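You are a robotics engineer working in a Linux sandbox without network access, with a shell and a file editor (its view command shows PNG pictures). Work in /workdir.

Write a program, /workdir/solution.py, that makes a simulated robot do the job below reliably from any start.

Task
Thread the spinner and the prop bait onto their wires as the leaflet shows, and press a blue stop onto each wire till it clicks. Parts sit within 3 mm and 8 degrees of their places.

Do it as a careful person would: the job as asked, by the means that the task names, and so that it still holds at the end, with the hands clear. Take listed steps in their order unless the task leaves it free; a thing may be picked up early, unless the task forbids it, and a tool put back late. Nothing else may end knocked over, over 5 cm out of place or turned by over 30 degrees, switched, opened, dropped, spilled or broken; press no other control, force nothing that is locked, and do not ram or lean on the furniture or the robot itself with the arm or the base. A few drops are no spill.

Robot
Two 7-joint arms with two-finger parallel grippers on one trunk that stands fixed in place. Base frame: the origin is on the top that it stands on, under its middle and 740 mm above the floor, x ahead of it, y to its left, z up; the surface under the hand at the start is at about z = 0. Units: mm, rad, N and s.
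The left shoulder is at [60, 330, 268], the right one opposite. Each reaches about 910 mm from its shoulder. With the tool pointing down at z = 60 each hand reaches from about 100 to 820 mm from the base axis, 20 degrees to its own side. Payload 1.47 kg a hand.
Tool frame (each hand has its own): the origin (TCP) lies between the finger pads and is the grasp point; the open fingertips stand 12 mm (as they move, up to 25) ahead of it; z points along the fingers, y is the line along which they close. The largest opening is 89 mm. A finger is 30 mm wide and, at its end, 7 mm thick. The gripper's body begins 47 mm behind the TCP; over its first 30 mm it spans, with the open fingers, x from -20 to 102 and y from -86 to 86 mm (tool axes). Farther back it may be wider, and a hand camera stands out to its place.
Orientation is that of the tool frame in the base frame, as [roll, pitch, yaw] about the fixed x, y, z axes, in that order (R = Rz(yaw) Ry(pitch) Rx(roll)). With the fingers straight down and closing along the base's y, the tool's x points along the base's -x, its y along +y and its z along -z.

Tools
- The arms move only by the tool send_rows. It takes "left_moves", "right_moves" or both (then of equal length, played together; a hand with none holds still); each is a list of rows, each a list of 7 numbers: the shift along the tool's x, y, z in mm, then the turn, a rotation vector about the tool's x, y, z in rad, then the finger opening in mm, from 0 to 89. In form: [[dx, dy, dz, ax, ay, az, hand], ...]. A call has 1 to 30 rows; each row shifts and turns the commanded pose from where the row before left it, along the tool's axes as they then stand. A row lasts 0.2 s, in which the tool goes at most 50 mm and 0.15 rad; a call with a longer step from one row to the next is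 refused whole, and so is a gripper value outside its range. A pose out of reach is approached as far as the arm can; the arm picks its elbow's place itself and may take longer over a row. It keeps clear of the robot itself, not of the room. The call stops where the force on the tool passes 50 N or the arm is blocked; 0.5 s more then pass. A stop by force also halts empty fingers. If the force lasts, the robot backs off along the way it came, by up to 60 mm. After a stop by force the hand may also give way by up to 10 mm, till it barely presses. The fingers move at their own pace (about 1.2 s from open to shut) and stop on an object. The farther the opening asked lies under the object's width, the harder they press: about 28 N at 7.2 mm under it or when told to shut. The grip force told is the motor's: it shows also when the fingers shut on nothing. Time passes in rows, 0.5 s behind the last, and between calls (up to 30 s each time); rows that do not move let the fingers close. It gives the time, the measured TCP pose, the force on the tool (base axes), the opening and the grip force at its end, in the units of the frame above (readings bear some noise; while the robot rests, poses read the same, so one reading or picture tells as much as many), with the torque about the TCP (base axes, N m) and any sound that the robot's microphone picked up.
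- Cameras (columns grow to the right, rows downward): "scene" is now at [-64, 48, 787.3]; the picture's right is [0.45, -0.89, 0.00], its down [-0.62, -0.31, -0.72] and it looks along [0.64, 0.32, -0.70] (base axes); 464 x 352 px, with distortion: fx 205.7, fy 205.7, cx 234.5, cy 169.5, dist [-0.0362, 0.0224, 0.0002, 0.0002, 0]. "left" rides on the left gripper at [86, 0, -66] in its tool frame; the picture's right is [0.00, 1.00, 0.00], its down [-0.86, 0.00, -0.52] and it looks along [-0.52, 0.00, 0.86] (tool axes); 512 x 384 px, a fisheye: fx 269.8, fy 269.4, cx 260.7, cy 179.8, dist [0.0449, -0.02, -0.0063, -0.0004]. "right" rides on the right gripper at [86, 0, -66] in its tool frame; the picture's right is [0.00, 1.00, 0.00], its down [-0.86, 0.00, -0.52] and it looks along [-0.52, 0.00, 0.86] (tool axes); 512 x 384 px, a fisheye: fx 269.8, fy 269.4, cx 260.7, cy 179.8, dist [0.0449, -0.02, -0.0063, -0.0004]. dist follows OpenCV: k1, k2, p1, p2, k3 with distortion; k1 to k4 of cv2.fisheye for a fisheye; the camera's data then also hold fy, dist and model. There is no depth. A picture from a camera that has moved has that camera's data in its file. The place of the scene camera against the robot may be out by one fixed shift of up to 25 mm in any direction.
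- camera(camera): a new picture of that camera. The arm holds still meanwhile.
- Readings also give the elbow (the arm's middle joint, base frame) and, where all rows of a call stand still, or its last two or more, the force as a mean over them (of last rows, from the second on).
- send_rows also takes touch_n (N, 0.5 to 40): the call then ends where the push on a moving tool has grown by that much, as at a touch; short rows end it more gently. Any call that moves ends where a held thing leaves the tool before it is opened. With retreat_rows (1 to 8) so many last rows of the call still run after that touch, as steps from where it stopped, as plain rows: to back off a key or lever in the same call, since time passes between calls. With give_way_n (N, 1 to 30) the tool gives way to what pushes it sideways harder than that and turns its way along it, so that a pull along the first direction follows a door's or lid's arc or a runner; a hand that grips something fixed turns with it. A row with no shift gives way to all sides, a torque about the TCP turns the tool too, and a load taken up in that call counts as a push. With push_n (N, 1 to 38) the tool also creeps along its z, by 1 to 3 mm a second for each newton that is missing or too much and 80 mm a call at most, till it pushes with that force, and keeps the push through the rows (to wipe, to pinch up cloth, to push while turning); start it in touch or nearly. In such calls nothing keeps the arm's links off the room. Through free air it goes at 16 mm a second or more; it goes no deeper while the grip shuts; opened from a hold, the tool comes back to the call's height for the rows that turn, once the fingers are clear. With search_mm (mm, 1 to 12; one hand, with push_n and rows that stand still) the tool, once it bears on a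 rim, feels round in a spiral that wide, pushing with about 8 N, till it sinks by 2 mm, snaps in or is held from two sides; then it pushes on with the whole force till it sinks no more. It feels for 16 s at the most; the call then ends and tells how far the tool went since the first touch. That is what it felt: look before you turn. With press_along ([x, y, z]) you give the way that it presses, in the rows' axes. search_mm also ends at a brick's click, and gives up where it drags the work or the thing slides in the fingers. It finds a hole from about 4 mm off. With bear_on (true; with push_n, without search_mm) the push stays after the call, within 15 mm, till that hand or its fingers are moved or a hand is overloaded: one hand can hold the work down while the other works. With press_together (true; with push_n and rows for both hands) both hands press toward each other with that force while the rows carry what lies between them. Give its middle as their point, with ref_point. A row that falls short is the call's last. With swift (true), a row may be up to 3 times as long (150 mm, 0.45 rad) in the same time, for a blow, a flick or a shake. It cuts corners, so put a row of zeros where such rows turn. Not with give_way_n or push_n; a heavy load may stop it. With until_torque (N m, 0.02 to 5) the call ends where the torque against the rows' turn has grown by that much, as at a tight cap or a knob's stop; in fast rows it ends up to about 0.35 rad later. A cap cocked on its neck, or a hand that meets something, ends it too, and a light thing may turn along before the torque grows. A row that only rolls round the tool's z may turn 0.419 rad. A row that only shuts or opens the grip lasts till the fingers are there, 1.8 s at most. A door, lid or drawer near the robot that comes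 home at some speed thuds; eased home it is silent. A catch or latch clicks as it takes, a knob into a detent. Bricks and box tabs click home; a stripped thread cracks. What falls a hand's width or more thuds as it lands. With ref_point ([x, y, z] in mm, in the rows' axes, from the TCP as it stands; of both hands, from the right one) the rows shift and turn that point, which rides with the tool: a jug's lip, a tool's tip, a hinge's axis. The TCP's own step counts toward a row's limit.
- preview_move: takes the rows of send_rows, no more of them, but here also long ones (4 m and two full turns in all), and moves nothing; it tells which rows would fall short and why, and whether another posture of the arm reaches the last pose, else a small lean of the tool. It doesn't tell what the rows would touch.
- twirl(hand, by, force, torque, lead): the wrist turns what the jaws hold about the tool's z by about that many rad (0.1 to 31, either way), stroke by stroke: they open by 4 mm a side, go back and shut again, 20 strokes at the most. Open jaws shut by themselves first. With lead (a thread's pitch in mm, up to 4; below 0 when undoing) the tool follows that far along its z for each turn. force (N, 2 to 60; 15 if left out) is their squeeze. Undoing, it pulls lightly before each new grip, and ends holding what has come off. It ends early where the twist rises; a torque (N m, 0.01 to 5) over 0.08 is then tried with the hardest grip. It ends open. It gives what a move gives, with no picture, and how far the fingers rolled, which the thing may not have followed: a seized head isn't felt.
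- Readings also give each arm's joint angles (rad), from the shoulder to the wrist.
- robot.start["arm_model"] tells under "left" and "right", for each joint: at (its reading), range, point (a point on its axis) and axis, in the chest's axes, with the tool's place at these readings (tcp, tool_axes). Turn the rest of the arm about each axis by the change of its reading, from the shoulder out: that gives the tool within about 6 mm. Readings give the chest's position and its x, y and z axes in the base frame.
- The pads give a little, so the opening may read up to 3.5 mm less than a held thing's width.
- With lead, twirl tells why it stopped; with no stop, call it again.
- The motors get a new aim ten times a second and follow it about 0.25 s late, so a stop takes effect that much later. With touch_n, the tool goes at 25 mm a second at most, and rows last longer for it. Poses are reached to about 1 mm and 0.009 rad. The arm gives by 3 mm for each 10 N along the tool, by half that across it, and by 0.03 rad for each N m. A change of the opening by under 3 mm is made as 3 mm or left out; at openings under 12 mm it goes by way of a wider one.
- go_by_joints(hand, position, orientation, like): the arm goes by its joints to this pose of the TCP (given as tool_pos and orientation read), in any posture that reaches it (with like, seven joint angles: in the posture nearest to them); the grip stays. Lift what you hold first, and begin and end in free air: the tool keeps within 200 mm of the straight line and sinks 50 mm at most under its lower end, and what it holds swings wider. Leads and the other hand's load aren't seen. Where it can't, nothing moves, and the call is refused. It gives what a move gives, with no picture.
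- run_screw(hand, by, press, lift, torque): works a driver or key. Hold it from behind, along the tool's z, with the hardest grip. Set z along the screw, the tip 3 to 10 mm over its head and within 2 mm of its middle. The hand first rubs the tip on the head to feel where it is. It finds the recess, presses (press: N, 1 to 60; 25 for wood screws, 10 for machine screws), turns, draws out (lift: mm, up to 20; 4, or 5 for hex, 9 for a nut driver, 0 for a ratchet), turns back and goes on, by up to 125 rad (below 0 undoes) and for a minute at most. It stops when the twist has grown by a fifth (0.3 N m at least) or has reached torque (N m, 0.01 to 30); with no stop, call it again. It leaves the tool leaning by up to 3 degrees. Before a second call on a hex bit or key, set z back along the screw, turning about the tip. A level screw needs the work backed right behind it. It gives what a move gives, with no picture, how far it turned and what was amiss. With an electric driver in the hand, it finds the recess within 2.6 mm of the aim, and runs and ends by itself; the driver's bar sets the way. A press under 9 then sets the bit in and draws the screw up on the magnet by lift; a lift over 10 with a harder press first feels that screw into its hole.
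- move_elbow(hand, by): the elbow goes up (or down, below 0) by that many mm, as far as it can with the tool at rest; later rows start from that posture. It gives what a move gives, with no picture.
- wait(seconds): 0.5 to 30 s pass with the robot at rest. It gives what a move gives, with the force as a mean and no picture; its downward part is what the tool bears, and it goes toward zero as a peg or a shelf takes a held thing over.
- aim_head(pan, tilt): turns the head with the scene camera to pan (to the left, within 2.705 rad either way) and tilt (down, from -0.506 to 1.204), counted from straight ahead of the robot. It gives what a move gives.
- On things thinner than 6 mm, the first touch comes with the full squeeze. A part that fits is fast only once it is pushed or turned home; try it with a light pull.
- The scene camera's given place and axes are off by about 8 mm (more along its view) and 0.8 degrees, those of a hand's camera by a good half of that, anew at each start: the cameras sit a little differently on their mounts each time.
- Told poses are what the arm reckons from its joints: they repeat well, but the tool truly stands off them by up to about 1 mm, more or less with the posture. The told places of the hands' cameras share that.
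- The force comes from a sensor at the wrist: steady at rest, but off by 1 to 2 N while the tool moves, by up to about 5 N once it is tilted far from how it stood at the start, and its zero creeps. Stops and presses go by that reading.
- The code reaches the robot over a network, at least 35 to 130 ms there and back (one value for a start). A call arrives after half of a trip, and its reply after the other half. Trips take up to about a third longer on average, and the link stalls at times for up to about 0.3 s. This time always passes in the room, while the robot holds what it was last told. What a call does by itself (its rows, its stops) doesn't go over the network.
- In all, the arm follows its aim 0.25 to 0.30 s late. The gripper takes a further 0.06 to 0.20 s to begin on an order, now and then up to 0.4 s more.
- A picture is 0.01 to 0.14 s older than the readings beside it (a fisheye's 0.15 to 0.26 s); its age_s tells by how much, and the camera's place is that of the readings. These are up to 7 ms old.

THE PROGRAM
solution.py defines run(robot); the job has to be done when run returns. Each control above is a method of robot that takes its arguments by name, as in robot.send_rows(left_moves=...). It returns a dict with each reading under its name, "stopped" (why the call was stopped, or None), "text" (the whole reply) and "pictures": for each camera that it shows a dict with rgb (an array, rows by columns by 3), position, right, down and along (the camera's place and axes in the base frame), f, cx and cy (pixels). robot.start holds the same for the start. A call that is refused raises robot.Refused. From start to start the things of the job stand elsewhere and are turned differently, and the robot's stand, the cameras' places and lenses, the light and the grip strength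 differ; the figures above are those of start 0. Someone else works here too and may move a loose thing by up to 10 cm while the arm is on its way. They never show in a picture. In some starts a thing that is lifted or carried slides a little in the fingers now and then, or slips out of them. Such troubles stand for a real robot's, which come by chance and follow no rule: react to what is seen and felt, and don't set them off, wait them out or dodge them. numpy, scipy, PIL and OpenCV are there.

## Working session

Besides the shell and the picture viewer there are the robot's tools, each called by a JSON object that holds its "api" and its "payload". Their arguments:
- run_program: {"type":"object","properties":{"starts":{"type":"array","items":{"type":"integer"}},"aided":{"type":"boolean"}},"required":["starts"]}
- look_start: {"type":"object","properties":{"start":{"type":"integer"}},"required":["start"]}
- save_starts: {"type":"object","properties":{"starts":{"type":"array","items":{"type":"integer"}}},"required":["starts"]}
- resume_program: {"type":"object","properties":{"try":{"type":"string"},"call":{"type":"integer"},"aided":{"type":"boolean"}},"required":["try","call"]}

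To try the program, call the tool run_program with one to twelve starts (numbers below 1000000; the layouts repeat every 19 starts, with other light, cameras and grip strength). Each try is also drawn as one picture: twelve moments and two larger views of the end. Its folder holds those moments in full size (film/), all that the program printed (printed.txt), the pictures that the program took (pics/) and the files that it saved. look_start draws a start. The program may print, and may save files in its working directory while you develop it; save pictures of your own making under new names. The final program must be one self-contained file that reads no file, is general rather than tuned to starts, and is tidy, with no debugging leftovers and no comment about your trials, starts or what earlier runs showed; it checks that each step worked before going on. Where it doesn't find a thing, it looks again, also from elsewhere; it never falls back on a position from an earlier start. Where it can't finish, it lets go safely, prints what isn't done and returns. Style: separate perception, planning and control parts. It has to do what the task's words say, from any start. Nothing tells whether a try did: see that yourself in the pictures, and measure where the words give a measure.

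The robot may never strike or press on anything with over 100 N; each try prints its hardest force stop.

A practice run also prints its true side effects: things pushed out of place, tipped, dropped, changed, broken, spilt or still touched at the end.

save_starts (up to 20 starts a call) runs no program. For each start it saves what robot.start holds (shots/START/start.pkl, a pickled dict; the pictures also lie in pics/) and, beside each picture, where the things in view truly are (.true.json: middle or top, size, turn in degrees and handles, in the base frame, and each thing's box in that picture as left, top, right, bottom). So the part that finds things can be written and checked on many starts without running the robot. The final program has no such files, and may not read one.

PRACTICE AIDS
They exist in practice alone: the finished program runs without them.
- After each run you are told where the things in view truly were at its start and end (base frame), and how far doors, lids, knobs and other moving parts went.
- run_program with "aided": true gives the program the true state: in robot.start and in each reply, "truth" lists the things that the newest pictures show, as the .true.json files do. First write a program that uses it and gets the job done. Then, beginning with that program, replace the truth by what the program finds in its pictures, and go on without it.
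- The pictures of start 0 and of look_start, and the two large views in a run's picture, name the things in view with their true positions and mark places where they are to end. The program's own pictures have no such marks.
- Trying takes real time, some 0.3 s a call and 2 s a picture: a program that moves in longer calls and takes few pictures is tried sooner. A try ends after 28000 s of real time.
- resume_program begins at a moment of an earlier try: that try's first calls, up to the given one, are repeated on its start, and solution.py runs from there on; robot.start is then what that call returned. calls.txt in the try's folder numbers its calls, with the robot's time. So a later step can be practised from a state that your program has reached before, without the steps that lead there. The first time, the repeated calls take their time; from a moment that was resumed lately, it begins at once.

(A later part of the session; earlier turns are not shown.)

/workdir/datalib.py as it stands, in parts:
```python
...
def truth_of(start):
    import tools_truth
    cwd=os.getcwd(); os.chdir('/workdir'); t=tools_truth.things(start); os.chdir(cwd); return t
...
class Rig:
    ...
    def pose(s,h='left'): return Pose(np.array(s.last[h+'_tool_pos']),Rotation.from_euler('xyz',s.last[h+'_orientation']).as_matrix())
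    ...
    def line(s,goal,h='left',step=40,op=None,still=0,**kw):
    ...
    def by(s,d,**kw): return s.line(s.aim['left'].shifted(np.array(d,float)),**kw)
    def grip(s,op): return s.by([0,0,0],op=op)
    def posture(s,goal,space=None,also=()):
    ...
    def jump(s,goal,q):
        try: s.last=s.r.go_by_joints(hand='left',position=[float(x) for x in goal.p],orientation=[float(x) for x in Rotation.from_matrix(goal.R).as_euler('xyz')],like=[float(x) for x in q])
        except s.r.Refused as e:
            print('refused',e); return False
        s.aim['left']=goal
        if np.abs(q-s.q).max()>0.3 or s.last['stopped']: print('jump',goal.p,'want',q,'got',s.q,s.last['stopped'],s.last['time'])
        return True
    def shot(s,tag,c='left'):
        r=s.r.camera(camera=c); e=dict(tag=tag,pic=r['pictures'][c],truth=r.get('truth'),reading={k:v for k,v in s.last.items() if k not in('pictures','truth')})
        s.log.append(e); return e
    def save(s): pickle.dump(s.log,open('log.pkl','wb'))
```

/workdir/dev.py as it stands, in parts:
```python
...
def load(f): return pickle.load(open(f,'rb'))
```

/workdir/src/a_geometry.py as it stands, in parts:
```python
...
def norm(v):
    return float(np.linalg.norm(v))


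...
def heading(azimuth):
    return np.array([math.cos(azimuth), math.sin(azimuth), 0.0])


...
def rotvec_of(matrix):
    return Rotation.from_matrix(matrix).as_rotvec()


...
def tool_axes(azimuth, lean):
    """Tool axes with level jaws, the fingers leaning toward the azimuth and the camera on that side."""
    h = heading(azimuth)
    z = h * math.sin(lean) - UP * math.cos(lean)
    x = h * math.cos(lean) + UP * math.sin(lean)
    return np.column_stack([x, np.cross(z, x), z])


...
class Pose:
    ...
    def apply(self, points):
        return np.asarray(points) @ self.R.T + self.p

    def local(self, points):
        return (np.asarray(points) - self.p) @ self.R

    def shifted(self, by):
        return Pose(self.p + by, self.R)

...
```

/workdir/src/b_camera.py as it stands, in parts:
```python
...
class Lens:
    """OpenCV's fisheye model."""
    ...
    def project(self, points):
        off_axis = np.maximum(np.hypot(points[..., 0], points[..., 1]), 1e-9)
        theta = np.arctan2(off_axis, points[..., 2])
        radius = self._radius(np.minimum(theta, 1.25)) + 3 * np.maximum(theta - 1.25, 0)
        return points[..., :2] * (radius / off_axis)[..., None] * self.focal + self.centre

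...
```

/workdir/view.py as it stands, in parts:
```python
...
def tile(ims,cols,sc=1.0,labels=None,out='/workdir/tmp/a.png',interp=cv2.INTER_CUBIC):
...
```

```bash
cd /workdir; cat datalib.py dev.py view.py solution.py tools_truth.py
```

```text
exec(open('/workdir/dev.py').read()); sys.path.insert(0,'/workdir')
np.set_printoptions(precision=2,suppress=True,linewidth=200)
def truth_of(start):
    import tools_truth
    cwd=os.getcwd(); os.chdir('/workdir'); t=tools_truth.things(start); os.chdir(cwd); return t
def truth_cloud(th):
    pts=[]
    for t in th:
        c=np.array(t['centre'])
        if t['name']=='wire holder':
            for s in (-50,50): pts+= [c*[1,1,0]+heading(math.radians(t['yaw']))*s+UP*z for z in range(0,181,4)]
        elif t['name']=='blue t-shirt': pts+=[c*[1,1,0]+[a,b,100] for a in range(-90,91,20) for b in range(-80,81,20)]
        elif 'board' not in t['name'] and t['name']!='leaflet':
            pts+=[c*[1,1,0]+[a,b,t['foot_top_z'][1]] for a in (-10,0,10) for b in (-10,0,10)]
    U,V=heading(math.pi/4),heading(3*math.pi/4)
    pts+=[U*u+V*(-325-z*0.52)+UP*z for u in range(420,920,15) for z in range(0,270,15)]
    pts+=[U*u+V*v+UP*65 for u in range(1020,1100,15) for v in range(-320,0,15)]
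    return np.array(pts,float)
def seeds(K,p):
    az=azimuth_of(p-K.shoulder); out=[]
    for sw in (-1.0,-0.5,0,0.5,1.0):
        for q5,q6,q7 in ((0,0.5,0),(0,-0.6,0),(1.5,0.8,-1.5),(-1.5,0.8,1.5),(0,0.8,2.5),(0,0.8,-2.5),(1.5,0.8,1.5),(-1.5,0.8,-1.5)):
            out.append([-az+sw,0.3,-sw,2.0,q5,q6,q7])
    return np.array(out)
class Rig:
    def __init__(s,robot):
        s.r=robot; s.last=robot.start; d=robot.start
        s.K=Kinematics(d['arm_model']['left'],Pose(np.array(d['chest position']),np.array(d['chest axes']).T))
        s.aim={h:s.pose(h) for h in ('left','right')}; s.op={'left':89.,'right':89.}; s.log=[]
    def pose(s,h='left'): return Pose(np.array(s.last[h+'_tool_pos']),Rotation.from_euler('xyz',s.last[h+'_orientation']).as_matrix())
    @property
    def q(s): return np.array(s.last['left_joint angles'])
    @property
    def F(s): return np.array(s.last['left_force'])
    def line(s,goal,h='left',step=40,op=None,still=0,**kw):
        if op is not None: s.op[h]=float(op)
        a=s.aim[h]; d,an=a.gap(goal); n=int(max(1,math.ceil(d/step),math.ceil(an/0.13)))
        rows=[];prev=a
        for i in range(1,n+1):
            c=a.toward(goal,i/n); rel=prev.inverse()@c; rows.append([float(x) for x in [*rel.p,*rotvec_of(rel.R),s.op[h]]]); prev=c
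        rows+=[[0,0,0,0,0,0,s.op[h]]]*still
        for i in range(0,len(rows),30):
            s.last=s.r.send_rows(**{h+'_moves':rows[i:i+30]},**kw)
            if s.last['stopped']: print('STOP',s.last['stopped'][:100]); break
        s.aim[h]=goal
        if s.last['stopped'] or s.pose(h).gap(goal)[0]>2.5:
            print('resync',s.pose(h).p-goal.p); s.aim[h]=Pose(s.pose(h).p,goal.R if s.pose(h).gap(goal)[1]<0.015 else s.pose(h).R)
        return s.last['stopped']
    def by(s,d,**kw): return s.line(s.aim['left'].shifted(np.array(d,float)),**kw)
    def grip(s,op): return s.by([0,0,0],op=op)
    def posture(s,goal,space=None,also=()):
        q,ok=s.K.solve(goal.p,goal.R,np.vstack([s.q,seeds(s.K,goal.p)]),rounds=50,margin=0.25)
        q=q[ok]
        if not len(q): return None,1e9
        pts=s.K.chain(q)[0]
        cost=0.3*np.abs(q-s.q).sum(1)+(560-pts[:,3,2])/100+20*np.maximum(0,0.2-s.K.dexterity(q))+3*np.maximum(0,q[:,3]-2.7)
        for g in also:
            q2,ok=s.K.solve(g.p,g.R,q,margin=0.1); cost+=1e3*~ok+np.abs(q2-q).sum(1)*0.5+20*np.maximum(0,0.2-s.K.dexterity(q2))
            if space: cost+=1e3*(space.arm_room(q2)<12)
        if space: cost+=1e3*(space.arm_room(q)<12)
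        i=np.argmin(cost); return q[i],cost[i]
    def jump(s,goal,q):
        try: s.last=s.r.go_by_joints(hand='left',position=[float(x) for x in goal.p],orientation=[float(x) for x in Rotation.from_matrix(goal.R).as_euler('xyz')],like=[float(x) for x in q])
        except s.r.Refused as e:
            print('refused',e); return False
        s.aim['left']=goal
        if np.abs(q-s.q).max()>0.3 or s.last['stopped']: print('jump',goal.p,'want',q,'got',s.q,s.last['stopped'],s.last['time'])
        return True
    def shot(s,tag,c='left'):
        r=s.r.camera(camera=c); e=dict(tag=tag,pic=r['pictures'][c],truth=r.get('truth'),reading={k:v for k,v in s.last.items() if k not in('pictures','truth')})
        s.log.append(e); return e
    def save(s): pickle.dump(s.log,open('log.pkl','wb'))
"""development helpers: loads the sources into one namespace"""
import glob,pickle,json,os,sys,time
for _f in sorted(glob.glob('/workdir/src/*.py')):
    exec(compile(open(_f).read(),_f,'exec'))
def load(f): return pickle.load(open(f,'rb'))
exec(open('/workdir/dev.py').read())
def tile(ims,cols,sc=1.0,labels=None,out='/workdir/tmp/a.png',interp=cv2.INTER_CUBIC):
    ims=[np.dstack([i]*3) if i.ndim==2 else i for i in ims]
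    ims=[cv2.resize(np.ascontiguousarray(np.clip(i,0,255).astype(np.uint8)),None,fx=sc,fy=sc,interpolation=interp) if sc!=1 else np.clip(i,0,255).astype(np.uint8) for i in ims]
    h=max(i.shape[0] for i in ims);w=max(i.shape[1] for i in ims); rows=(len(ims)+cols-1)//cols
    M=np.zeros((rows*h,cols*w,3),np.uint8)
    for k,i in enumerate(ims):
        M[k//cols*h:k//cols*h+i.shape[0],k%cols*w:k%cols*w+i.shape[1]]=i
        if labels: cv2.putText(M,str(labels[k]),(k%cols*w+3,k//cols*h+13),0,0.42,(255,255,0),1)
    cv2.imwrite(out,M[...,::-1])
exec(open('/workdir/datalib.py').read())
def which(robot):
    for s in range(19):
        a=[t for t in truth_of(s) if t['name']=='wire holder'][0]
        b=[t for t in robot.start['truth'] if t['name']=='wire holder']
        if b and norm(np.array(a['centre'])-b[0]['centre'])<3 and abs(a['yaw']-b[0]['yaw'])<2: return s
def run(robot):
    t0=time.time()
    r=Rig(robot); K=r.K
    r.line(Pose(np.array([330,-200,350.]),r.pose('right').R),'right')
    r.line(r.pose().shifted(UP*(330-r.pose().p[2])))
    th={}
    def note(e):
        for t in e['truth']: th[(t['name'],tuple(t['centre']))]=t
    first=True
    for x,y,az in [(560,520,20),(720,600,25),(830,480,15),(720,360,5),(570,330,0),(560,170,-15),(420,170,-45),(400,360,-45)]:
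        R=tool_axes(math.radians(az),CAMERA_PITCH); g=Pose(np.array([x,y,340.])-R@CAMERA_PLACE,R)
        if first:
            q,c=r.posture(g); r.jump(g.shifted(UP*40),q); r.line(g)
            for op in (89,55,25):
                r.grip(op); note(r.shot(('cal',op)))
            r.grip(0); first=False
        else:
            q,c=r.posture(g); r.jump(g,q)
        note(r.shot(('survey',)))
    print('survey done',time.time()-t0)
    th=list(th.values()); sp=Space(K,truth_cloud(th))
    h=[t for t in th if t['name']=='wire holder'][0]
    for s in (-50,50):
        w=np.array(h['centre'])*[1,1,0]+heading(math.radians(h['yaw']))*s+UP*176
        R=tool_axes(0,math.radians(46)); g=Pose(w+UP*150-R@CAMERA_PLACE,R)
        q,c=r.posture(g); r.jump(g.shifted(UP*45),q)
        r.grip(14)
        for d in [(-45,35,0),(-45,-35,0),(0,0,0)]:
            r.line(g.shifted(np.array(d)-UP*8)); r.shot(('wire',s))
        r.line(g.shifted(UP*45))
    r.grip(36)
    for t in th:
        if not any(k in t['name'] for k in ('bead','stop','head','skirt','body','weight','blade','propeller')): continue
        c=np.array(t['centre']); best=(1e9,)
        rad=azimuth_of(c-K.shoulder)
        for da in (0,0.4,-0.4,0.8,-0.8,1.3,-1.3,1.9,-1.9,2.5,-2.5):
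            R=tool_axes(rad+da,math.radians(46)); top=c*[1,1,0]+UP*t['foot_top_z'][1]
            g=Pose(top+UP*155-R@CAMERA_PLACE,R); g2=g.shifted(UP*15-heading(rad+da)*45+R[:,1]*0); hi=Pose(g.p*[1,1,0]+UP*260,R)
            if min(sp.hand_room(x,36) for x in (g,g2,g.toward(hi,0.3),g.toward(hi,0.6)))<8: continue
            q,cost=r.posture(hi,sp,(g,g2))
            if cost+abs(da)<best[0]: best=(cost+abs(da),q,g,g2,hi)
            if best[0]<3+abs(da): break
        if best[0]>900: print('no look',t['name'],c); continue
        _,q,g,g2,hi=best
        if not r.jump(hi,q): continue
        r.line(g2); r.shot(('near',t['name'],t['centre']))
        r.line(g); r.shot(('top',t['name'],t['centre']))
        r.line(hi)
    r.save(); print('done',time.time()-t0)
import json,glob,sys
def things(s):
    out={}
    for c in ['scene','left','right']:
        d=json.load(open(f'shots/{s}/pics/000_{c}.true.json'))
        for t in d['things']:
            out[(t['name'],tuple(t['centre']))]=t
    return list(out.values())
if __name__=='__main__':
  import pickle
  for s in sys.argv[1:]:
    d=pickle.load(open(f'shots/{s}/start.pkl','rb'))
    print('== start',s,d['left_tool_pos'],d['right_tool_pos'],d['head pan, tilt'])
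    for t in sorted(things(s),key=lambda t:t['name']):
        print('  ',t['name'],t['centre'],t.get('size'),t.get('yaw'),t.get('tilt'),t.get('foot_top_z'), {k:v for k,v in t.items() if k not in('name','centre','size','yaw','tilt','foot_top_z','box','corners','own_corners')})
```

```bash
cd /workdir; cat > tmp/v1.py <<'E'
exec(open('/workdir/view.py').read())
L=load('runs/010_start0/log.pkl')
S=[e for e in L if e['tag'][0]=='survey']
tile([e['pic']['rgb'] for e in S],3,1.0)
for e in L: print(e['tag'])
print({k:v for k,v in S[0]['pic'].items() if k!='rgb'})
E
python3 tmp/v1.py
```

```text
('cal', 89)
('cal', 55)
('cal', 25)
('survey',)
('survey',)
('survey',)
('survey',)
('survey',)
('survey',)
('survey',)
('survey',)
('wire', -50)
('wire', -50)
('wire', -50)
('wire', 50)
('wire', 50)
('wire', 50)
('near', 'lure skirt', [578.0, 341.0, 21.0])
('top', 'lure skirt', [578.0, 341.0, 21.0])
('near', 'bullet weight', [759.0, 444.0, 26.0])
('top', 'bullet weight', [759.0, 444.0, 26.0])
('near', 'red bead', [488.0, 302.0, 7.0])
('top', 'red bead', [488.0, 302.0, 7.0])
('near', 'spinner blade', [731.0, 573.0, 11.0])
('top', 'spinner blade', [731.0, 573.0, 11.0])
('near', 'white bead', [484.0, 129.0, 19.0])
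('top', 'white bead', [484.0, 129.0, 19.0])
('near', 'lure propeller', [456.0, 230.0, 26.0])
('top', 'lure propeller', [456.0, 230.0, 26.0])
('near', 'white bead', [570.0, 539.0, 7.0])
('top', 'white bead', [570.0, 539.0, 7.0])
('near', 'striped lure body', [467.0, 356.0, 24.0])
('top', 'striped lure body', [467.0, 356.0, 24.0])
('near', 'red bead', [499.0, 500.0, 7.0])
('top', 'red bead', [499.0, 500.0, 7.0])
('near', 'lure head', [841.0, 439.0, 13.0])
('top', 'lure head', [841.0, 439.0, 13.0])
('near', 'lure propeller', [499.0, 184.0, 26.0])
('top', 'lure propeller', [499.0, 184.0, 26.0])
('near', 'wire stop', [578.0, 404.0, 7.0])
('top', 'wire stop', [578.0, 404.0, 7.0])
('near', 'wire stop', [313.0, 327.0, 7.0])
('top', 'wire stop', [313.0, 327.0, 7.0])
{'position': array([559.4, 520.9, 339.9]), 'right': array([ 0.3458, -0.9384,  0.0019]), 'down': array([-0.9384, -0.3458, -0.0011]), 'along': array([ 0.0017, -0.0014, -1.    ]), 'f': 269.8, 'cx': 260.7, 'cy': 179.8, 'fy': 269.4, 'dist': array([ 0.0449, -0.02  , -0.0063, -0.0004]), 'model': 'fisheye', 'age_s': 0.227}
```

View /workdir/tmp/a.png

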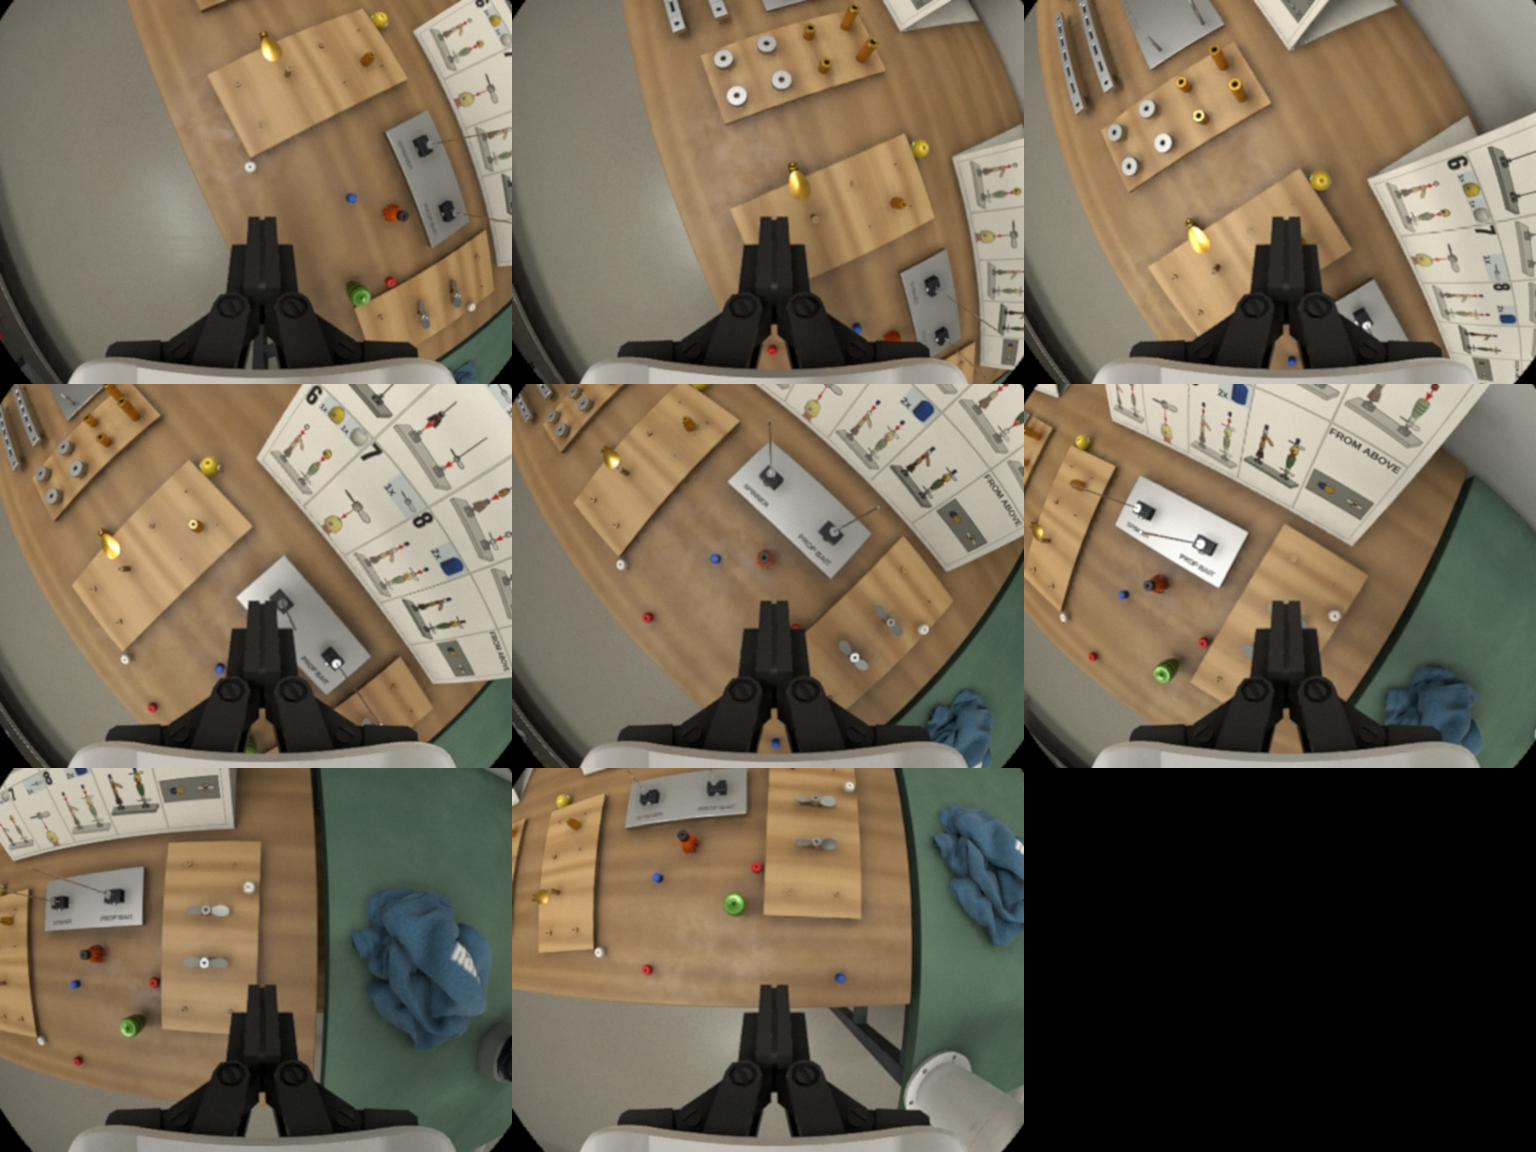

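```bash
cd /workdir; cat > tmp/v2.py <<'E'
exec(open('/workdir/view.py').read())
L=load(sys.argv[1]+'/log.pkl')
def cam(p): return Lens(np.array([p['f'],p['fy']]),np.array([p['cx'],p['cy']]),np.array(p['dist'])),Pose(np.array(p['position']),np.column_stack([p['right'],p['down'],p['along']]))
ims=[];lab=[]
for e in L:
    if e['tag'][0] in('near','top'):
        l,P=cam(e['pic']); uv=l.project(P.local(np.array(e['tag'][2])))
        ims.append(cv2.getRectSubPix(e['pic']['rgb'],(100,100),tuple(float(x) for x in uv))); lab.append(e['tag'][0]+' '+e['tag'][1])
tile(ims,6,2.5,lab)
E
python3 tmp/v2.py runs/010_start0
```

```text
(no output)
```

View /workdir/tmp/a.png

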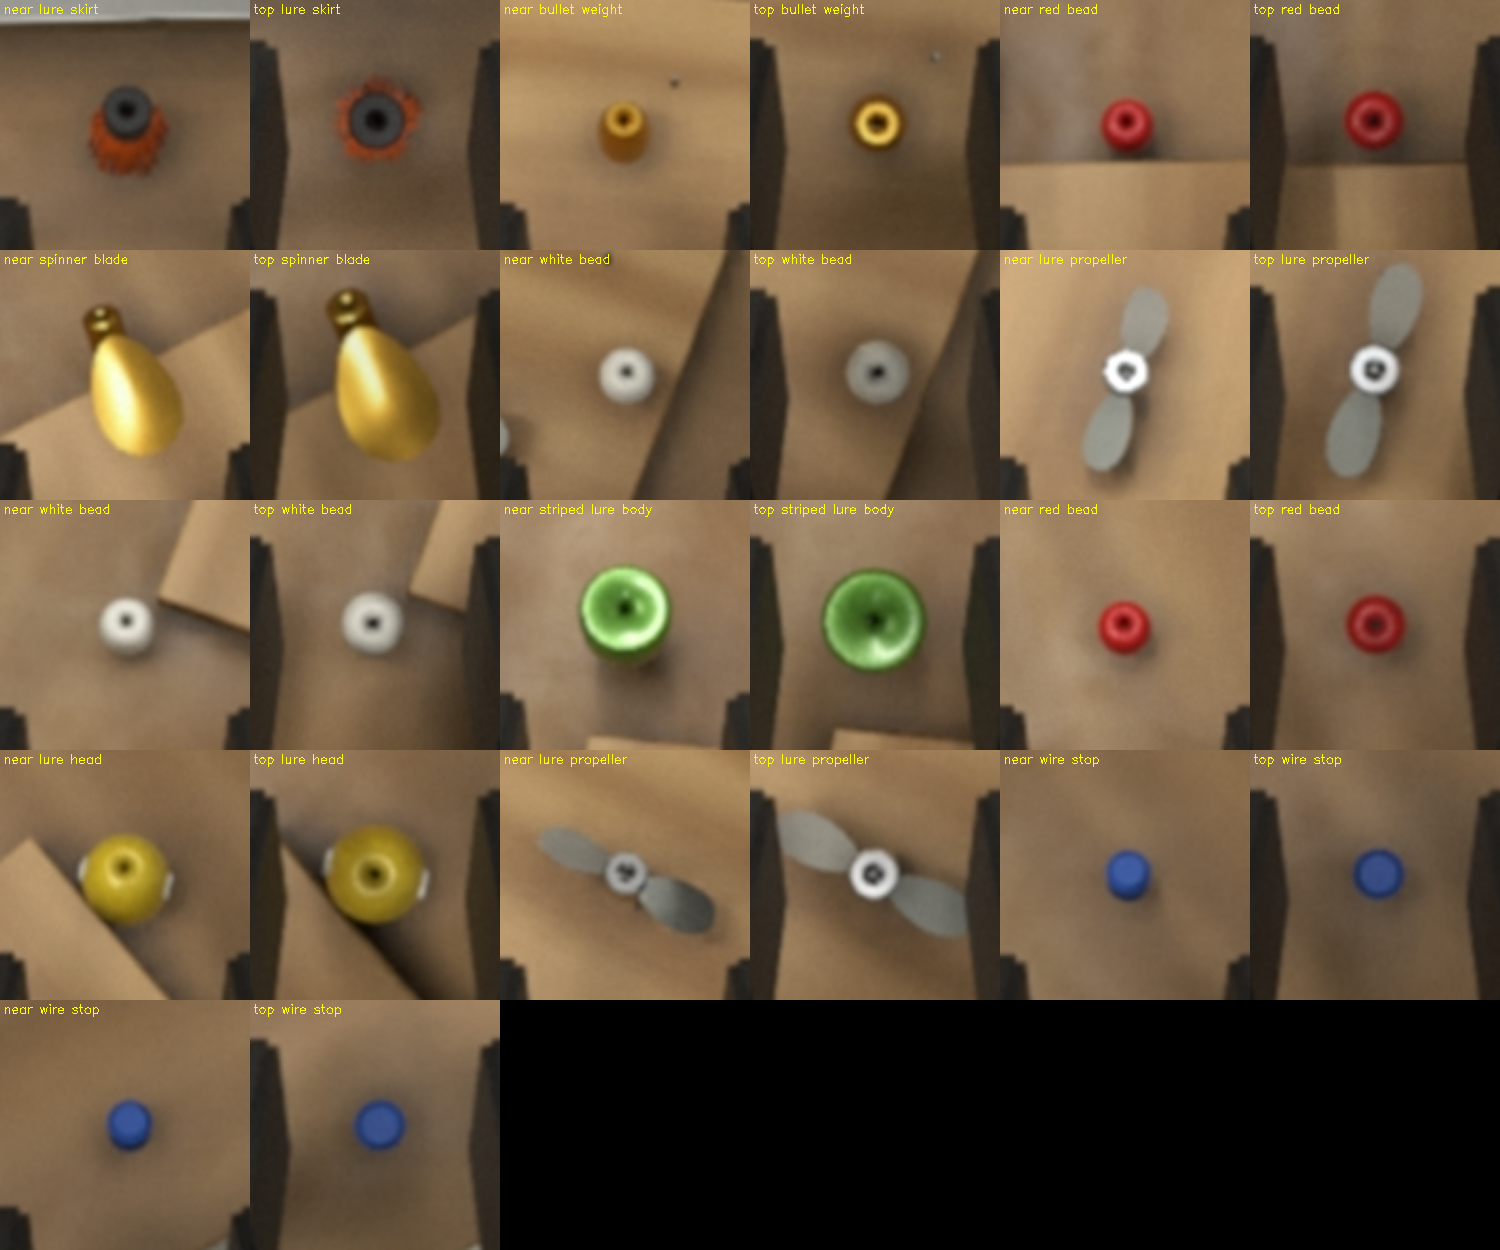

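```bash
cd /workdir; cat > solution.py <<'E'
exec(open('/workdir/datalib.py').read())
LEAN=math.radians(46)
def find(tr,name,near):
    c=[t for t in tr if t['name']==name]
    return min(c,key=lambda t:norm(np.array(t['centre'])-near)) if c else None
def brief(t): return None if t is None else (t['centre'],t.get('tilt'),t.get('yaw'),t.get('foot_top_z'))
def run(robot):
    r=Rig(robot); K=r.K
    th=truth_of(0)
    r.line(Pose(np.array([330,-200,350.]),r.pose('right').R),'right')
    r.line(r.pose().shifted(UP*(330-r.pose().p[2])))
    h=[t for t in th if t['name']=='wire holder'][0]; print(h['centre'],h['yaw'])
    W={s:np.array(h['centre'])*[1,1,0]+heading(math.radians(h['yaw']))*s for s in (-50,50)}
    c=np.array([499,500,7.]); R=tool_axes(0.2,LEAN); G=np.array([-11.5,0,20.5])
    g=Pose(c-R@G,R)
    q,_=r.posture(g.shifted(UP*230),None,(g,)); r.jump(g.shifted(UP*230),q)
    r.line(g.shifted(UP*35),op=30); e=r.shot(('pre',)); t=find(e['truth'],'red bead',c); print(brief(t))
    g=Pose(np.array(t['centre'])-R@G,R)
    r.line(g.shifted(UP*6)); print(r.line(g,step=2,touch_n=4), r.pose().p-g.p, r.F)
    r.grip(0); print(r.last['left_opening'],r.last['left_grip_force'],r.F); e=r.shot(('held',)); print(brief(find(e['truth'],'red bead',c)))
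    r.by([0,0,220]); e=r.shot(('held',)); t=find(e['truth'],'red bead',c+UP*220); print(brief(t), r.pose().local(np.array(t['centre'])))
    w=W[-50]
    R=tool_axes(0.0,LEAN)
    top=Pose(w+UP*227-R@G,R); r.line(top)
    r.line(top.shifted(-UP*45));e=r.shot(('over',))
    for d in [(0,5),(0,4),(0,3),(0,2),(0,1),(0,0),(0,-1),(0,-2),(0,-3),(0,-4),(3,0),(2,0),(1,0),(-1,0),(-2,0),(-3,0)]:
        a=Pose(w+[d[0],d[1],174]-R@G,R)
        r.line(a.shifted(np.array([4,4,0.]))); r.line(a,still=1); F0=r.F; p0=r.pose().apply(G)-w
        st=r.line(a.shifted(-UP*24),step=1.5,touch_n=2)
        print(d,p0,'->',r.pose().apply(G)-w,'dF',r.F-F0,'stop' if st else '')
        r.line(a)
        if d in((0,5),(0,0),(0,-4),(-3,0)):
            e=r.shot(('probe',d)); t=find(e['truth'],'red bead',w+UP*174); print('   ',brief(t),r.pose().local(np.array(t['centre'])), brief(find(e['truth'],'wire holder',w)))
    a=Pose(w+[0,0,174]-R@G,R); r.line(a.shifted(np.array([4,4,0.]))); r.line(a)
    st=r.line(a.shifted(-UP*35),step=1.5,touch_n=3); print(st,r.F)
    r.shot(('on',))
    r.grip(30); print(r.last['text'][-600:]); e=r.shot(('released',)); print(brief(find(e['truth'],'red bead',w)))
    r.by([0,0,80]); e=r.shot(('released',)); print(brief(find(e['truth'],'red bead',w)))
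    r.save()
E
```

```text
(no output)
```

{"api": "run_program", "payload": {"starts": [0], "aided": true}}

```text
start 0: the program ran to its end; ended at 109 s after 90 calls; force stops 0; side effects: none; picture: runs/011_start0/film.png
truly, at the start (base frame, mm): wire holder middle [643.0, 297.0, 88.0], turned -134.0 degrees; lure skirt middle [578.0, 341.0, 21.0], turned -118.0 degrees; bullet weight middle [759.0, 444.0, 26.0], turned -159.0 degrees; red bead middle [488.0, 302.0, 7.0], turned -147.0 degrees; spinner blade middle [731.0, 573.0, 11.0], turned -137.0 degrees; white bead middle [484.0, 129.0, 19.0], turned -80.0 degrees; lure propeller middle [456.0, 230.0, 26.0], turned -137.0 degrees; white bead middle [570.0, 539.0, 7.0], turned -122.0 degrees; striped lure body middle [467.0, 356.0, 24.0], turned -154.0 degrees; red bead middle [499.0, 500.0, 7.0], turned 39.0 degrees; lure head middle [841.0, 439.0, 13.0], turned 175.0 degrees; lure propeller middle [499.0, 184.0, 26.0], turned -137.0 degrees; wire stop middle [578.0, 404.0, 7.0], turned -1.0 degrees; wire stop middle [313.0, 327.0, 7.0], turned 168.0 degrees; blue t-shirt middle [241.0, 24.0, 30.0], its own corners (two of the hem, then the upper outer ends) [[345.0, 79.0, 3.0], [204.0, 67.0, 2.0], [205.0, 47.0, 14.0], [321.0, -2.0, 1.0]], the middle of its top edge [176.0, -1.0, 5.0], 19% lying open; lure parts board middle [478.0, 206.0, 14.0], turned -137.0 degrees
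truly, at the end (base frame, mm): wire holder middle [643.0, 297.0, 88.0], turned -134.0 degrees; lure skirt middle [578.0, 341.0, 21.0], turned -118.0 degrees; bullet weight middle [759.0, 444.0, 26.0], turned -159.0 degrees; red bead middle [488.0, 302.0, 7.0], turned -147.0 degrees; spinner blade middle [731.0, 573.0, 11.0], turned -137.0 degrees; white bead middle [484.0, 129.0, 19.0], turned -80.0 degrees; lure propeller middle [456.0, 230.0, 26.0], turned -137.0 degrees; white bead middle [570.0, 539.0, 7.0], turned -122.0 degrees; striped lure body middle [467.0, 356.0, 24.0], turned -154.0 degrees; red bead middle [678.0, 333.0, 47.0], turned 28.0 degrees; lure head middle [841.0, 439.0, 13.0], turned 175.0 degrees; lure propeller middle [499.0, 184.0, 26.0], turned -137.0 degrees; wire stop middle [578.0, 404.0, 7.0], turned -1.0 degrees; wire stop middle [313.0, 327.0, 7.0], turned 168.0 degrees; leaflet middle [777.0, 163.0, 133.0], turned -135.0 degrees; lure parts board middle [715.0, 505.0, 21.0], turned -132.0 degrees
 -0.17  -3.91 168.39] dF [0.1 0.4 0.2] stop
STOP stopped in row 6 (left hand): the force on the tool changed by as much as was asked; the commanded p
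resync [ 0.12  0.23 18.49]
(0, -4) [  0.33  -3.85 173.89] -> [  0.17  -3.71 168.5 ] dF [ 0.3 -0.1  0.6] stop
    ([677.0, 329.0, 174.0], 0, 28.0, [167.0, 181.0]) [-11.24  -0.07  19.89] ([643.0, 297.0, 88.0], 0, -134.0, [0.0, 176.0])
STOP stopped in row 6 (left hand): the force on the tool changed by as much as was asked; the commanded p
resync [-0.58 -0.27 17.49]
(3, 0) [  2.63   0.3  173.49] -> [  2.43  -0.24 167.49] dF [-0.9  0.3  0.2] stop
STOP stopped in row 7 (left hand): the force on the tool changed by as much as was asked; the commanded p
resync [-0.48  0.73 17.19]
(2, 0) [  1.93   0.05 174.19] -> [  1.53   0.75 167.19] dF [-0.2 -0.2  0.6] stop
STOP stopped in row 7 (left hand): the force on the tool changed by as much as was asked; the commanded p
resync [ 0.02  0.33 16.29]
(1, 0) [  1.73  -0.25 174.69] -> [  1.03   0.39 166.29] dF [0.  0.  0.3] stop
STOP stopped in row 8 (left hand): the force on the tool changed by as much as was asked; the commanded p
resync [ 0.32 -0.37 16.89]
(-1, 0) [ -0.87  -0.72 174.59] -> [ -0.63  -0.32 166.9 ] dF [1.1 0.5 0.6] stop
STOP stopped in row 6 (left hand): the force on the tool changed by as much as was asked; the commanded p
resync [-0.68  0.23 18.29]
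(-2, 0) [ -2.07  -0.41 173.39] -> [ -2.63   0.26 168.3 ] dF [ 0.  -0.2  0.9] stop
STOP stopped in row 7 (left hand): the force on the tool changed by as much as was asked; the commanded p
resync [ 0.02  0.23 18.19]
(-3, 0) [ -2.97  -0.31 173.69] -> [ -2.93   0.25 168.2 ] dF [-0.4 -0.2  1. ] stop
    ([674.0, 332.0, 175.0], 0, 28.0, [167.0, 182.0]) [-11.78   0.62  19.93] ([643.0, 297.0, 88.0], 0, -134.0, [0.0, 176.0])
None [0.3 0.1 0.4]
9, 0.4, 0.675, 2.142, 1.119, -0.339, -1.15]
left_elbow: [210.9, 366.0, 521.8]
right_tool_pos: [330.1, -198.9, 350.1]
right_orientation: [3.142, 0.0, -3.141]
right_force: [0.0, 0.1, 0.3]
right_mean force: [-0.08, 0.11, 0.22]
right_moment: [-0.01, 0.0, 0.0]
right_opening: 88.7
right_grip_force: 0.1
right_joint angles: [0.627, -0.607, -0.122, 2.229, -0.07, 1.515, -2.611]
right_elbow: [-37.1, -408.0, 538.2]
left joints allow a turn about the tool's z of: [5.411, -5.411]
chest position: [0.1, -0.1, 267.8]
chest axes: [[1.0, 0.0, 0.0], [0.0, 1.0, 0.0], [0.0, 0.0, 1.0]]
head pan, tilt: [0.464, 0.773]
([678.0, 333.0, 47.0], 0, 28.0, [40.0, 54.0])
([678.0, 333.0, 47.0], 0, 28.0, [40.0, 54.0])
```

```bash
cd /workdir; grep -v -e ^STOP -e ^resync runs/011_start0/printed.txt | cut -c1-200 | head -40; cat > tmp/v3.py <<'E'
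exec(open('/workdir/view.py').read())
L=load(sys.argv[1]+'/log.pkl')
tile([e['pic']['rgb'][100:330,160:360] for e in L],6,1.3,[e['tag'] for e in L])
E
python3 tmp/v3.py runs/011_start0
```

```text
[643.0, 297.0, 88.0] -134.0
([499.0, 500.0, 7.0], 0, 39.0, [0.0, 14.0])
None [ 0.42 -0.06 -0.21] [0.  0.  0.3]
14.8 28.0 [-0.2  0.1  0.5]
([499.0, 500.0, 7.0], 0, 39.0, [0.0, 14.0])
([498.0, 500.0, 228.0], 0, 39.0, [221.0, 235.0]) [-11.23  -0.26  19.71]
(0, 5) [ -0.17   5.39 174.19] -> [ -0.47   4.79 168.69] dF [0.1 0.  0.1] stop
    ([678.0, 338.0, 174.0], 1, 28.0, [167.0, 181.0]) [-11.17   0.56  19.68] ([643.0, 297.0, 88.0], 0, -134.0, [0.0, 176.0])
(0, 4) [  0.33   4.17 173.79] -> [ -0.07   4.07 168.49] dF [-0.1 -0.1  0.4] stop
(0, 3) [ -0.27   2.95 173.89] -> [  0.47   2.05 167.4 ] dF [ 0.2 -0.8  0.6] stop
(0, 2) [ -0.67   2.78 174.09] -> [ -0.77   2.95 168.39] dF [0.  0.  0.8] stop
(0, 1) [  0.23   0.25 174.09] -> [  0.33   0.38 164.99] dF [0.4 0.1 0.2] stop
(0, 0) [ -0.97   0.18 173.69] -> [ -0.53   0.29 166.7 ] dF [1.2 0.1 0.3] stop
    ([677.0, 334.0, 175.0], 0, 28.0, [167.0, 182.0]) [-11.77  -0.08  19.64] ([643.0, 297.0, 88.0], 0, -134.0, [0.0, 176.0])
(0, -1) [  0.23  -0.35 174.69] -> [ -0.03  -0.15 166.9 ] dF [ 0.2 -0.3  0. ] stop
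(0, -2) [ -0.17  -2.05 173.99] -> [ -0.45  -1.31 167.69] dF [0.4 0.8 0.2] stop
(0, -3) [  0.23  -3.95 173.69] -> [ -0.17  -3.91 168.39] dF [0.1 0.4 0.2] stop
(0, -4) [  0.33  -3.85 173.89] -> [  0.17  -3.71 168.5 ] dF [ 0.3 -0.1  0.6] stop
    ([677.0, 329.0, 174.0], 0, 28.0, [167.0, 181.0]) [-11.24  -0.07  19.89] ([643.0, 297.0, 88.0], 0, -134.0, [0.0, 176.0])
(3, 0) [  2.63   0.3  173.49] -> [  2.43  -0.24 167.49] dF [-0.9  0.3  0.2] stop
(2, 0) [  1.93   0.05 174.19] -> [  1.53   0.75 167.19] dF [-0.2 -0.2  0.6] stop
(1, 0) [  1.73  -0.25 174.69] -> [  1.03   0.39 166.29] dF [0.  0.  0.3] stop
(-1, 0) [ -0.87  -0.72 174.59] -> [ -0.63  -0.32 166.9 ] dF [1.1 0.5 0.6] stop
(-2, 0) [ -2.07  -0.41 173.39] -> [ -2.63   0.26 168.3 ] dF [ 0.  -0.2  0.9] stop
(-3, 0) [ -2.97  -0.31 173.69] -> [ -2.93   0.25 168.2 ] dF [-0.4 -0.2  1. ] stop
    ([674.0, 332.0, 175.0], 0, 28.0, [167.0, 182.0]) [-11.78   0.62  19.93] ([643.0, 297.0, 88.0], 0, -134.0, [0.0, 176.0])
None [0.3 0.1 0.4]
9, 0.4, 0.675, 2.142, 1.119, -0.339, -1.15]
left_elbow: [210.9, 366.0, 521.8]
right_tool_pos: [330.1, -198.9, 350.1]
right_orientation: [3.142, 0.0, -3.141]
right_force: [0.0, 0.1, 0.3]
right_mean force: [-0.08, 0.11, 0.22]
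right_moment: [-0.01, 0.0, 0.0]
right_opening: 88.7
right_grip_force: 0.1
right_joint angles: [0.627, -0.607, -0.122, 2.229, -0.07, 1.515, -2.611]
right_elbow: [-37.1, -408.0, 538.2]
left joints allow a turn about the tool's z of: [5.411, -5.411]
chest position: [0.1, -0.1, 267.8]
```

View /workdir/tmp/a.png

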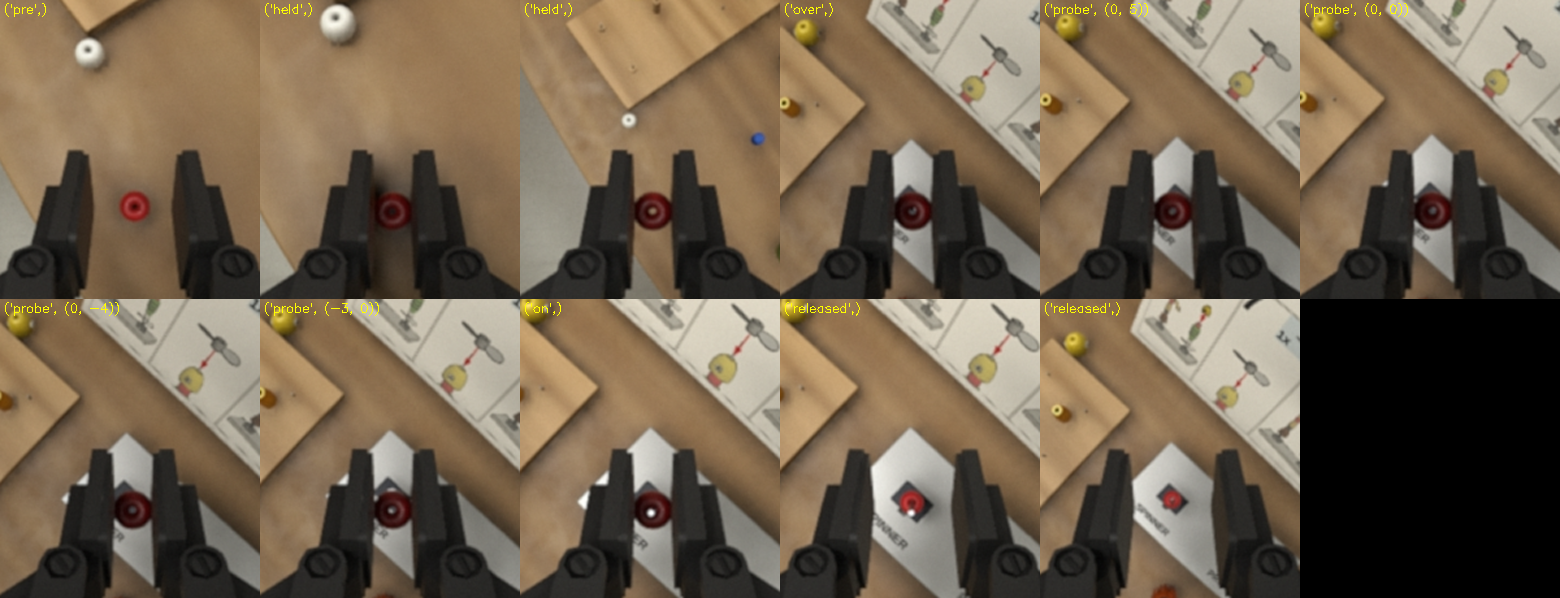

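```bash
cd /workdir; cat runs/011_start0/calls.txt | head -20 | cut -c1-150; sed -i "s/print('STOP',s.last\['stopped'\]\[:100\]); break/break/; s/            print('resync',s.pose(h).p-goal.p); s.aim/            s.aim/" datalib.py
cat > solution.py <<'E'
exec(open('/workdir/datalib.py').read())
LEAN=math.radians(46)
def find(tr,name,near):
    c=[t for t in tr if t['name']==name]
    return min(c,key=lambda t:norm(np.array(t['centre'])-near)) if c else None
def brief(t): return None if t is None else (t['centre'],t.get('tilt'),t.get('yaw'),t.get('foot_top_z'))
def run(robot):
    r=Rig(robot); K=r.K
    th=truth_of(0)
    r.line(Pose(np.array([330,-200,350.]),r.pose('right').R),'right')
    r.line(r.pose().shifted(UP*(330-r.pose().p[2])))
    h=[t for t in th if t['name']=='wire holder'][0]
    W={s:np.array(h['centre'])*[1,1,0]+heading(math.radians(h['yaw']))*s for s in (-50,50)}
    c=np.array([499,500,7.]); R=tool_axes(0.2,LEAN); G=np.array([-11.5,0,20.5])
    g=Pose(c-R@G,R)
    q,_=r.posture(g.shifted(UP*230),None,(g,)); r.jump(g.shifted(UP*230),q)
    r.line(g.shifted(UP*35),op=30)
    r.line(g.shifted(UP*6)); r.line(g,step=2,touch_n=4)
    r.grip(0)
    r.by([0,0,220])
    w=W[-50]+[0.3,0.4,0]
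    R=tool_axes(0.0,LEAN)
    top=Pose(w+UP*227-R@G,R); r.line(top)
    def state():
        e=r.shot(('probe',)); t=find(e['truth'],'red bead',w+UP*174); print('   ',brief(t),r.pose().local(np.array(t['centre'])), brief(find(e['truth'],'wire holder',w)))
    def out():
        r.aim['left']=Pose(r.pose().p,r.pose().R); r.line(Pose(r.pose().p*[1,1,0]+UP*(176-(R@G)[2]),r.pose().R),step=5)
    for d,step,kw in [((0,1),1,dict(give_way_n=1,touch_n=6)),((0,2),1,dict(give_way_n=1,touch_n=6)),((0,-2.5),1,dict(give_way_n=1,touch_n=6)),((2,0),1,dict(give_way_n=1,touch_n=6)),((-2,0),2,dict(give_way_n=1,touch_n=6)),((0,2),1,dict(touch_n=8))]:
        a=Pose(w+[d[0],d[1],172]-R@G,R)
        r.line(a.shifted(np.array([4,4,0.]))); r.line(a,still=1); F0=r.F; p0=r.pose().apply(G)-w; t0=r.last['time']
        try: st=r.line(a.shifted(-UP*20),step=step,**kw)
        except robot.Refused as e: print(e); continue
        print(d,kw,p0,'->',r.pose().apply(G)-w,'dF',r.F-F0,'rot',rotvec_of(r.pose().R@R.T)*57.3,'t',r.last['time']-t0,(st or '')[:150])
        state(); out()
    for d,kw in [((0,4),dict(push_n=4,search_mm=5)),((-3.5,0),dict(push_n=2,search_mm=5)),((0,-2),dict(push_n=3,give_way_n=1))]:
        a=Pose(w+[d[0],d[1],171]-R@G,R)
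        r.line(a.shifted(np.array([4,4,0.]))); r.line(a,still=1); F0=r.F; p0=r.pose().apply(G)-w; t0=r.last['time']
        try: r.last=robot.send_rows(left_moves=[[0,0,0,0,0,0,0]]*10,press_along=[float(x) for x in R.T@-UP],**kw)
        except robot.Refused as e: print(e); continue
        print(d,kw,p0,'->',r.pose().apply(G)-w,'dF',r.F-F0,'rot',rotvec_of(r.pose().R@R.T)*57.3,'t',r.last['time']-t0,r.last['stopped'],r.last['text'][:330])
        state(); out()
    a=Pose(w+[0,0,172]-R@G,R); r.line(a.shifted(np.array([4,4,0.]))); r.line(a)
    st=r.line(a.shifted(-UP*25),step=1,give_way_n=1,touch_n=6); r.aim['left']=r.pose()
    n=heading(math.radians(h['yaw']+90))
    for i in range(3):
        r.by(n*1.2,still=2); print('side',r.pose().apply(G)-w,r.F); state()
    r.by(-n*3.6,still=2);print('side',r.pose().apply(G)-w,r.F); state()
    r.grip(30); r.by([0,0,80])
    r.save()
E
```

```text
1 2.8 s send_rows
2 3.8 s send_rows
3 7.2 s go_by_joints
4 8.8 s send_rows
5 9.0 s camera
6 9.8 s send_rows
7 11.1 s send_rows
8 12.5 s send_rows
9 12.6 s camera
10 14.5 s send_rows
11 14.7 s camera
12 17.6 s send_rows
13 18.6 s send_rows
14 18.7 s camera
15 20.4 s send_rows
16 21.4 s send_rows
17 23.2 s send_rows
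18 24.2 s send_rows
19 24.3 s camera
20 25.2 s send_rows
```

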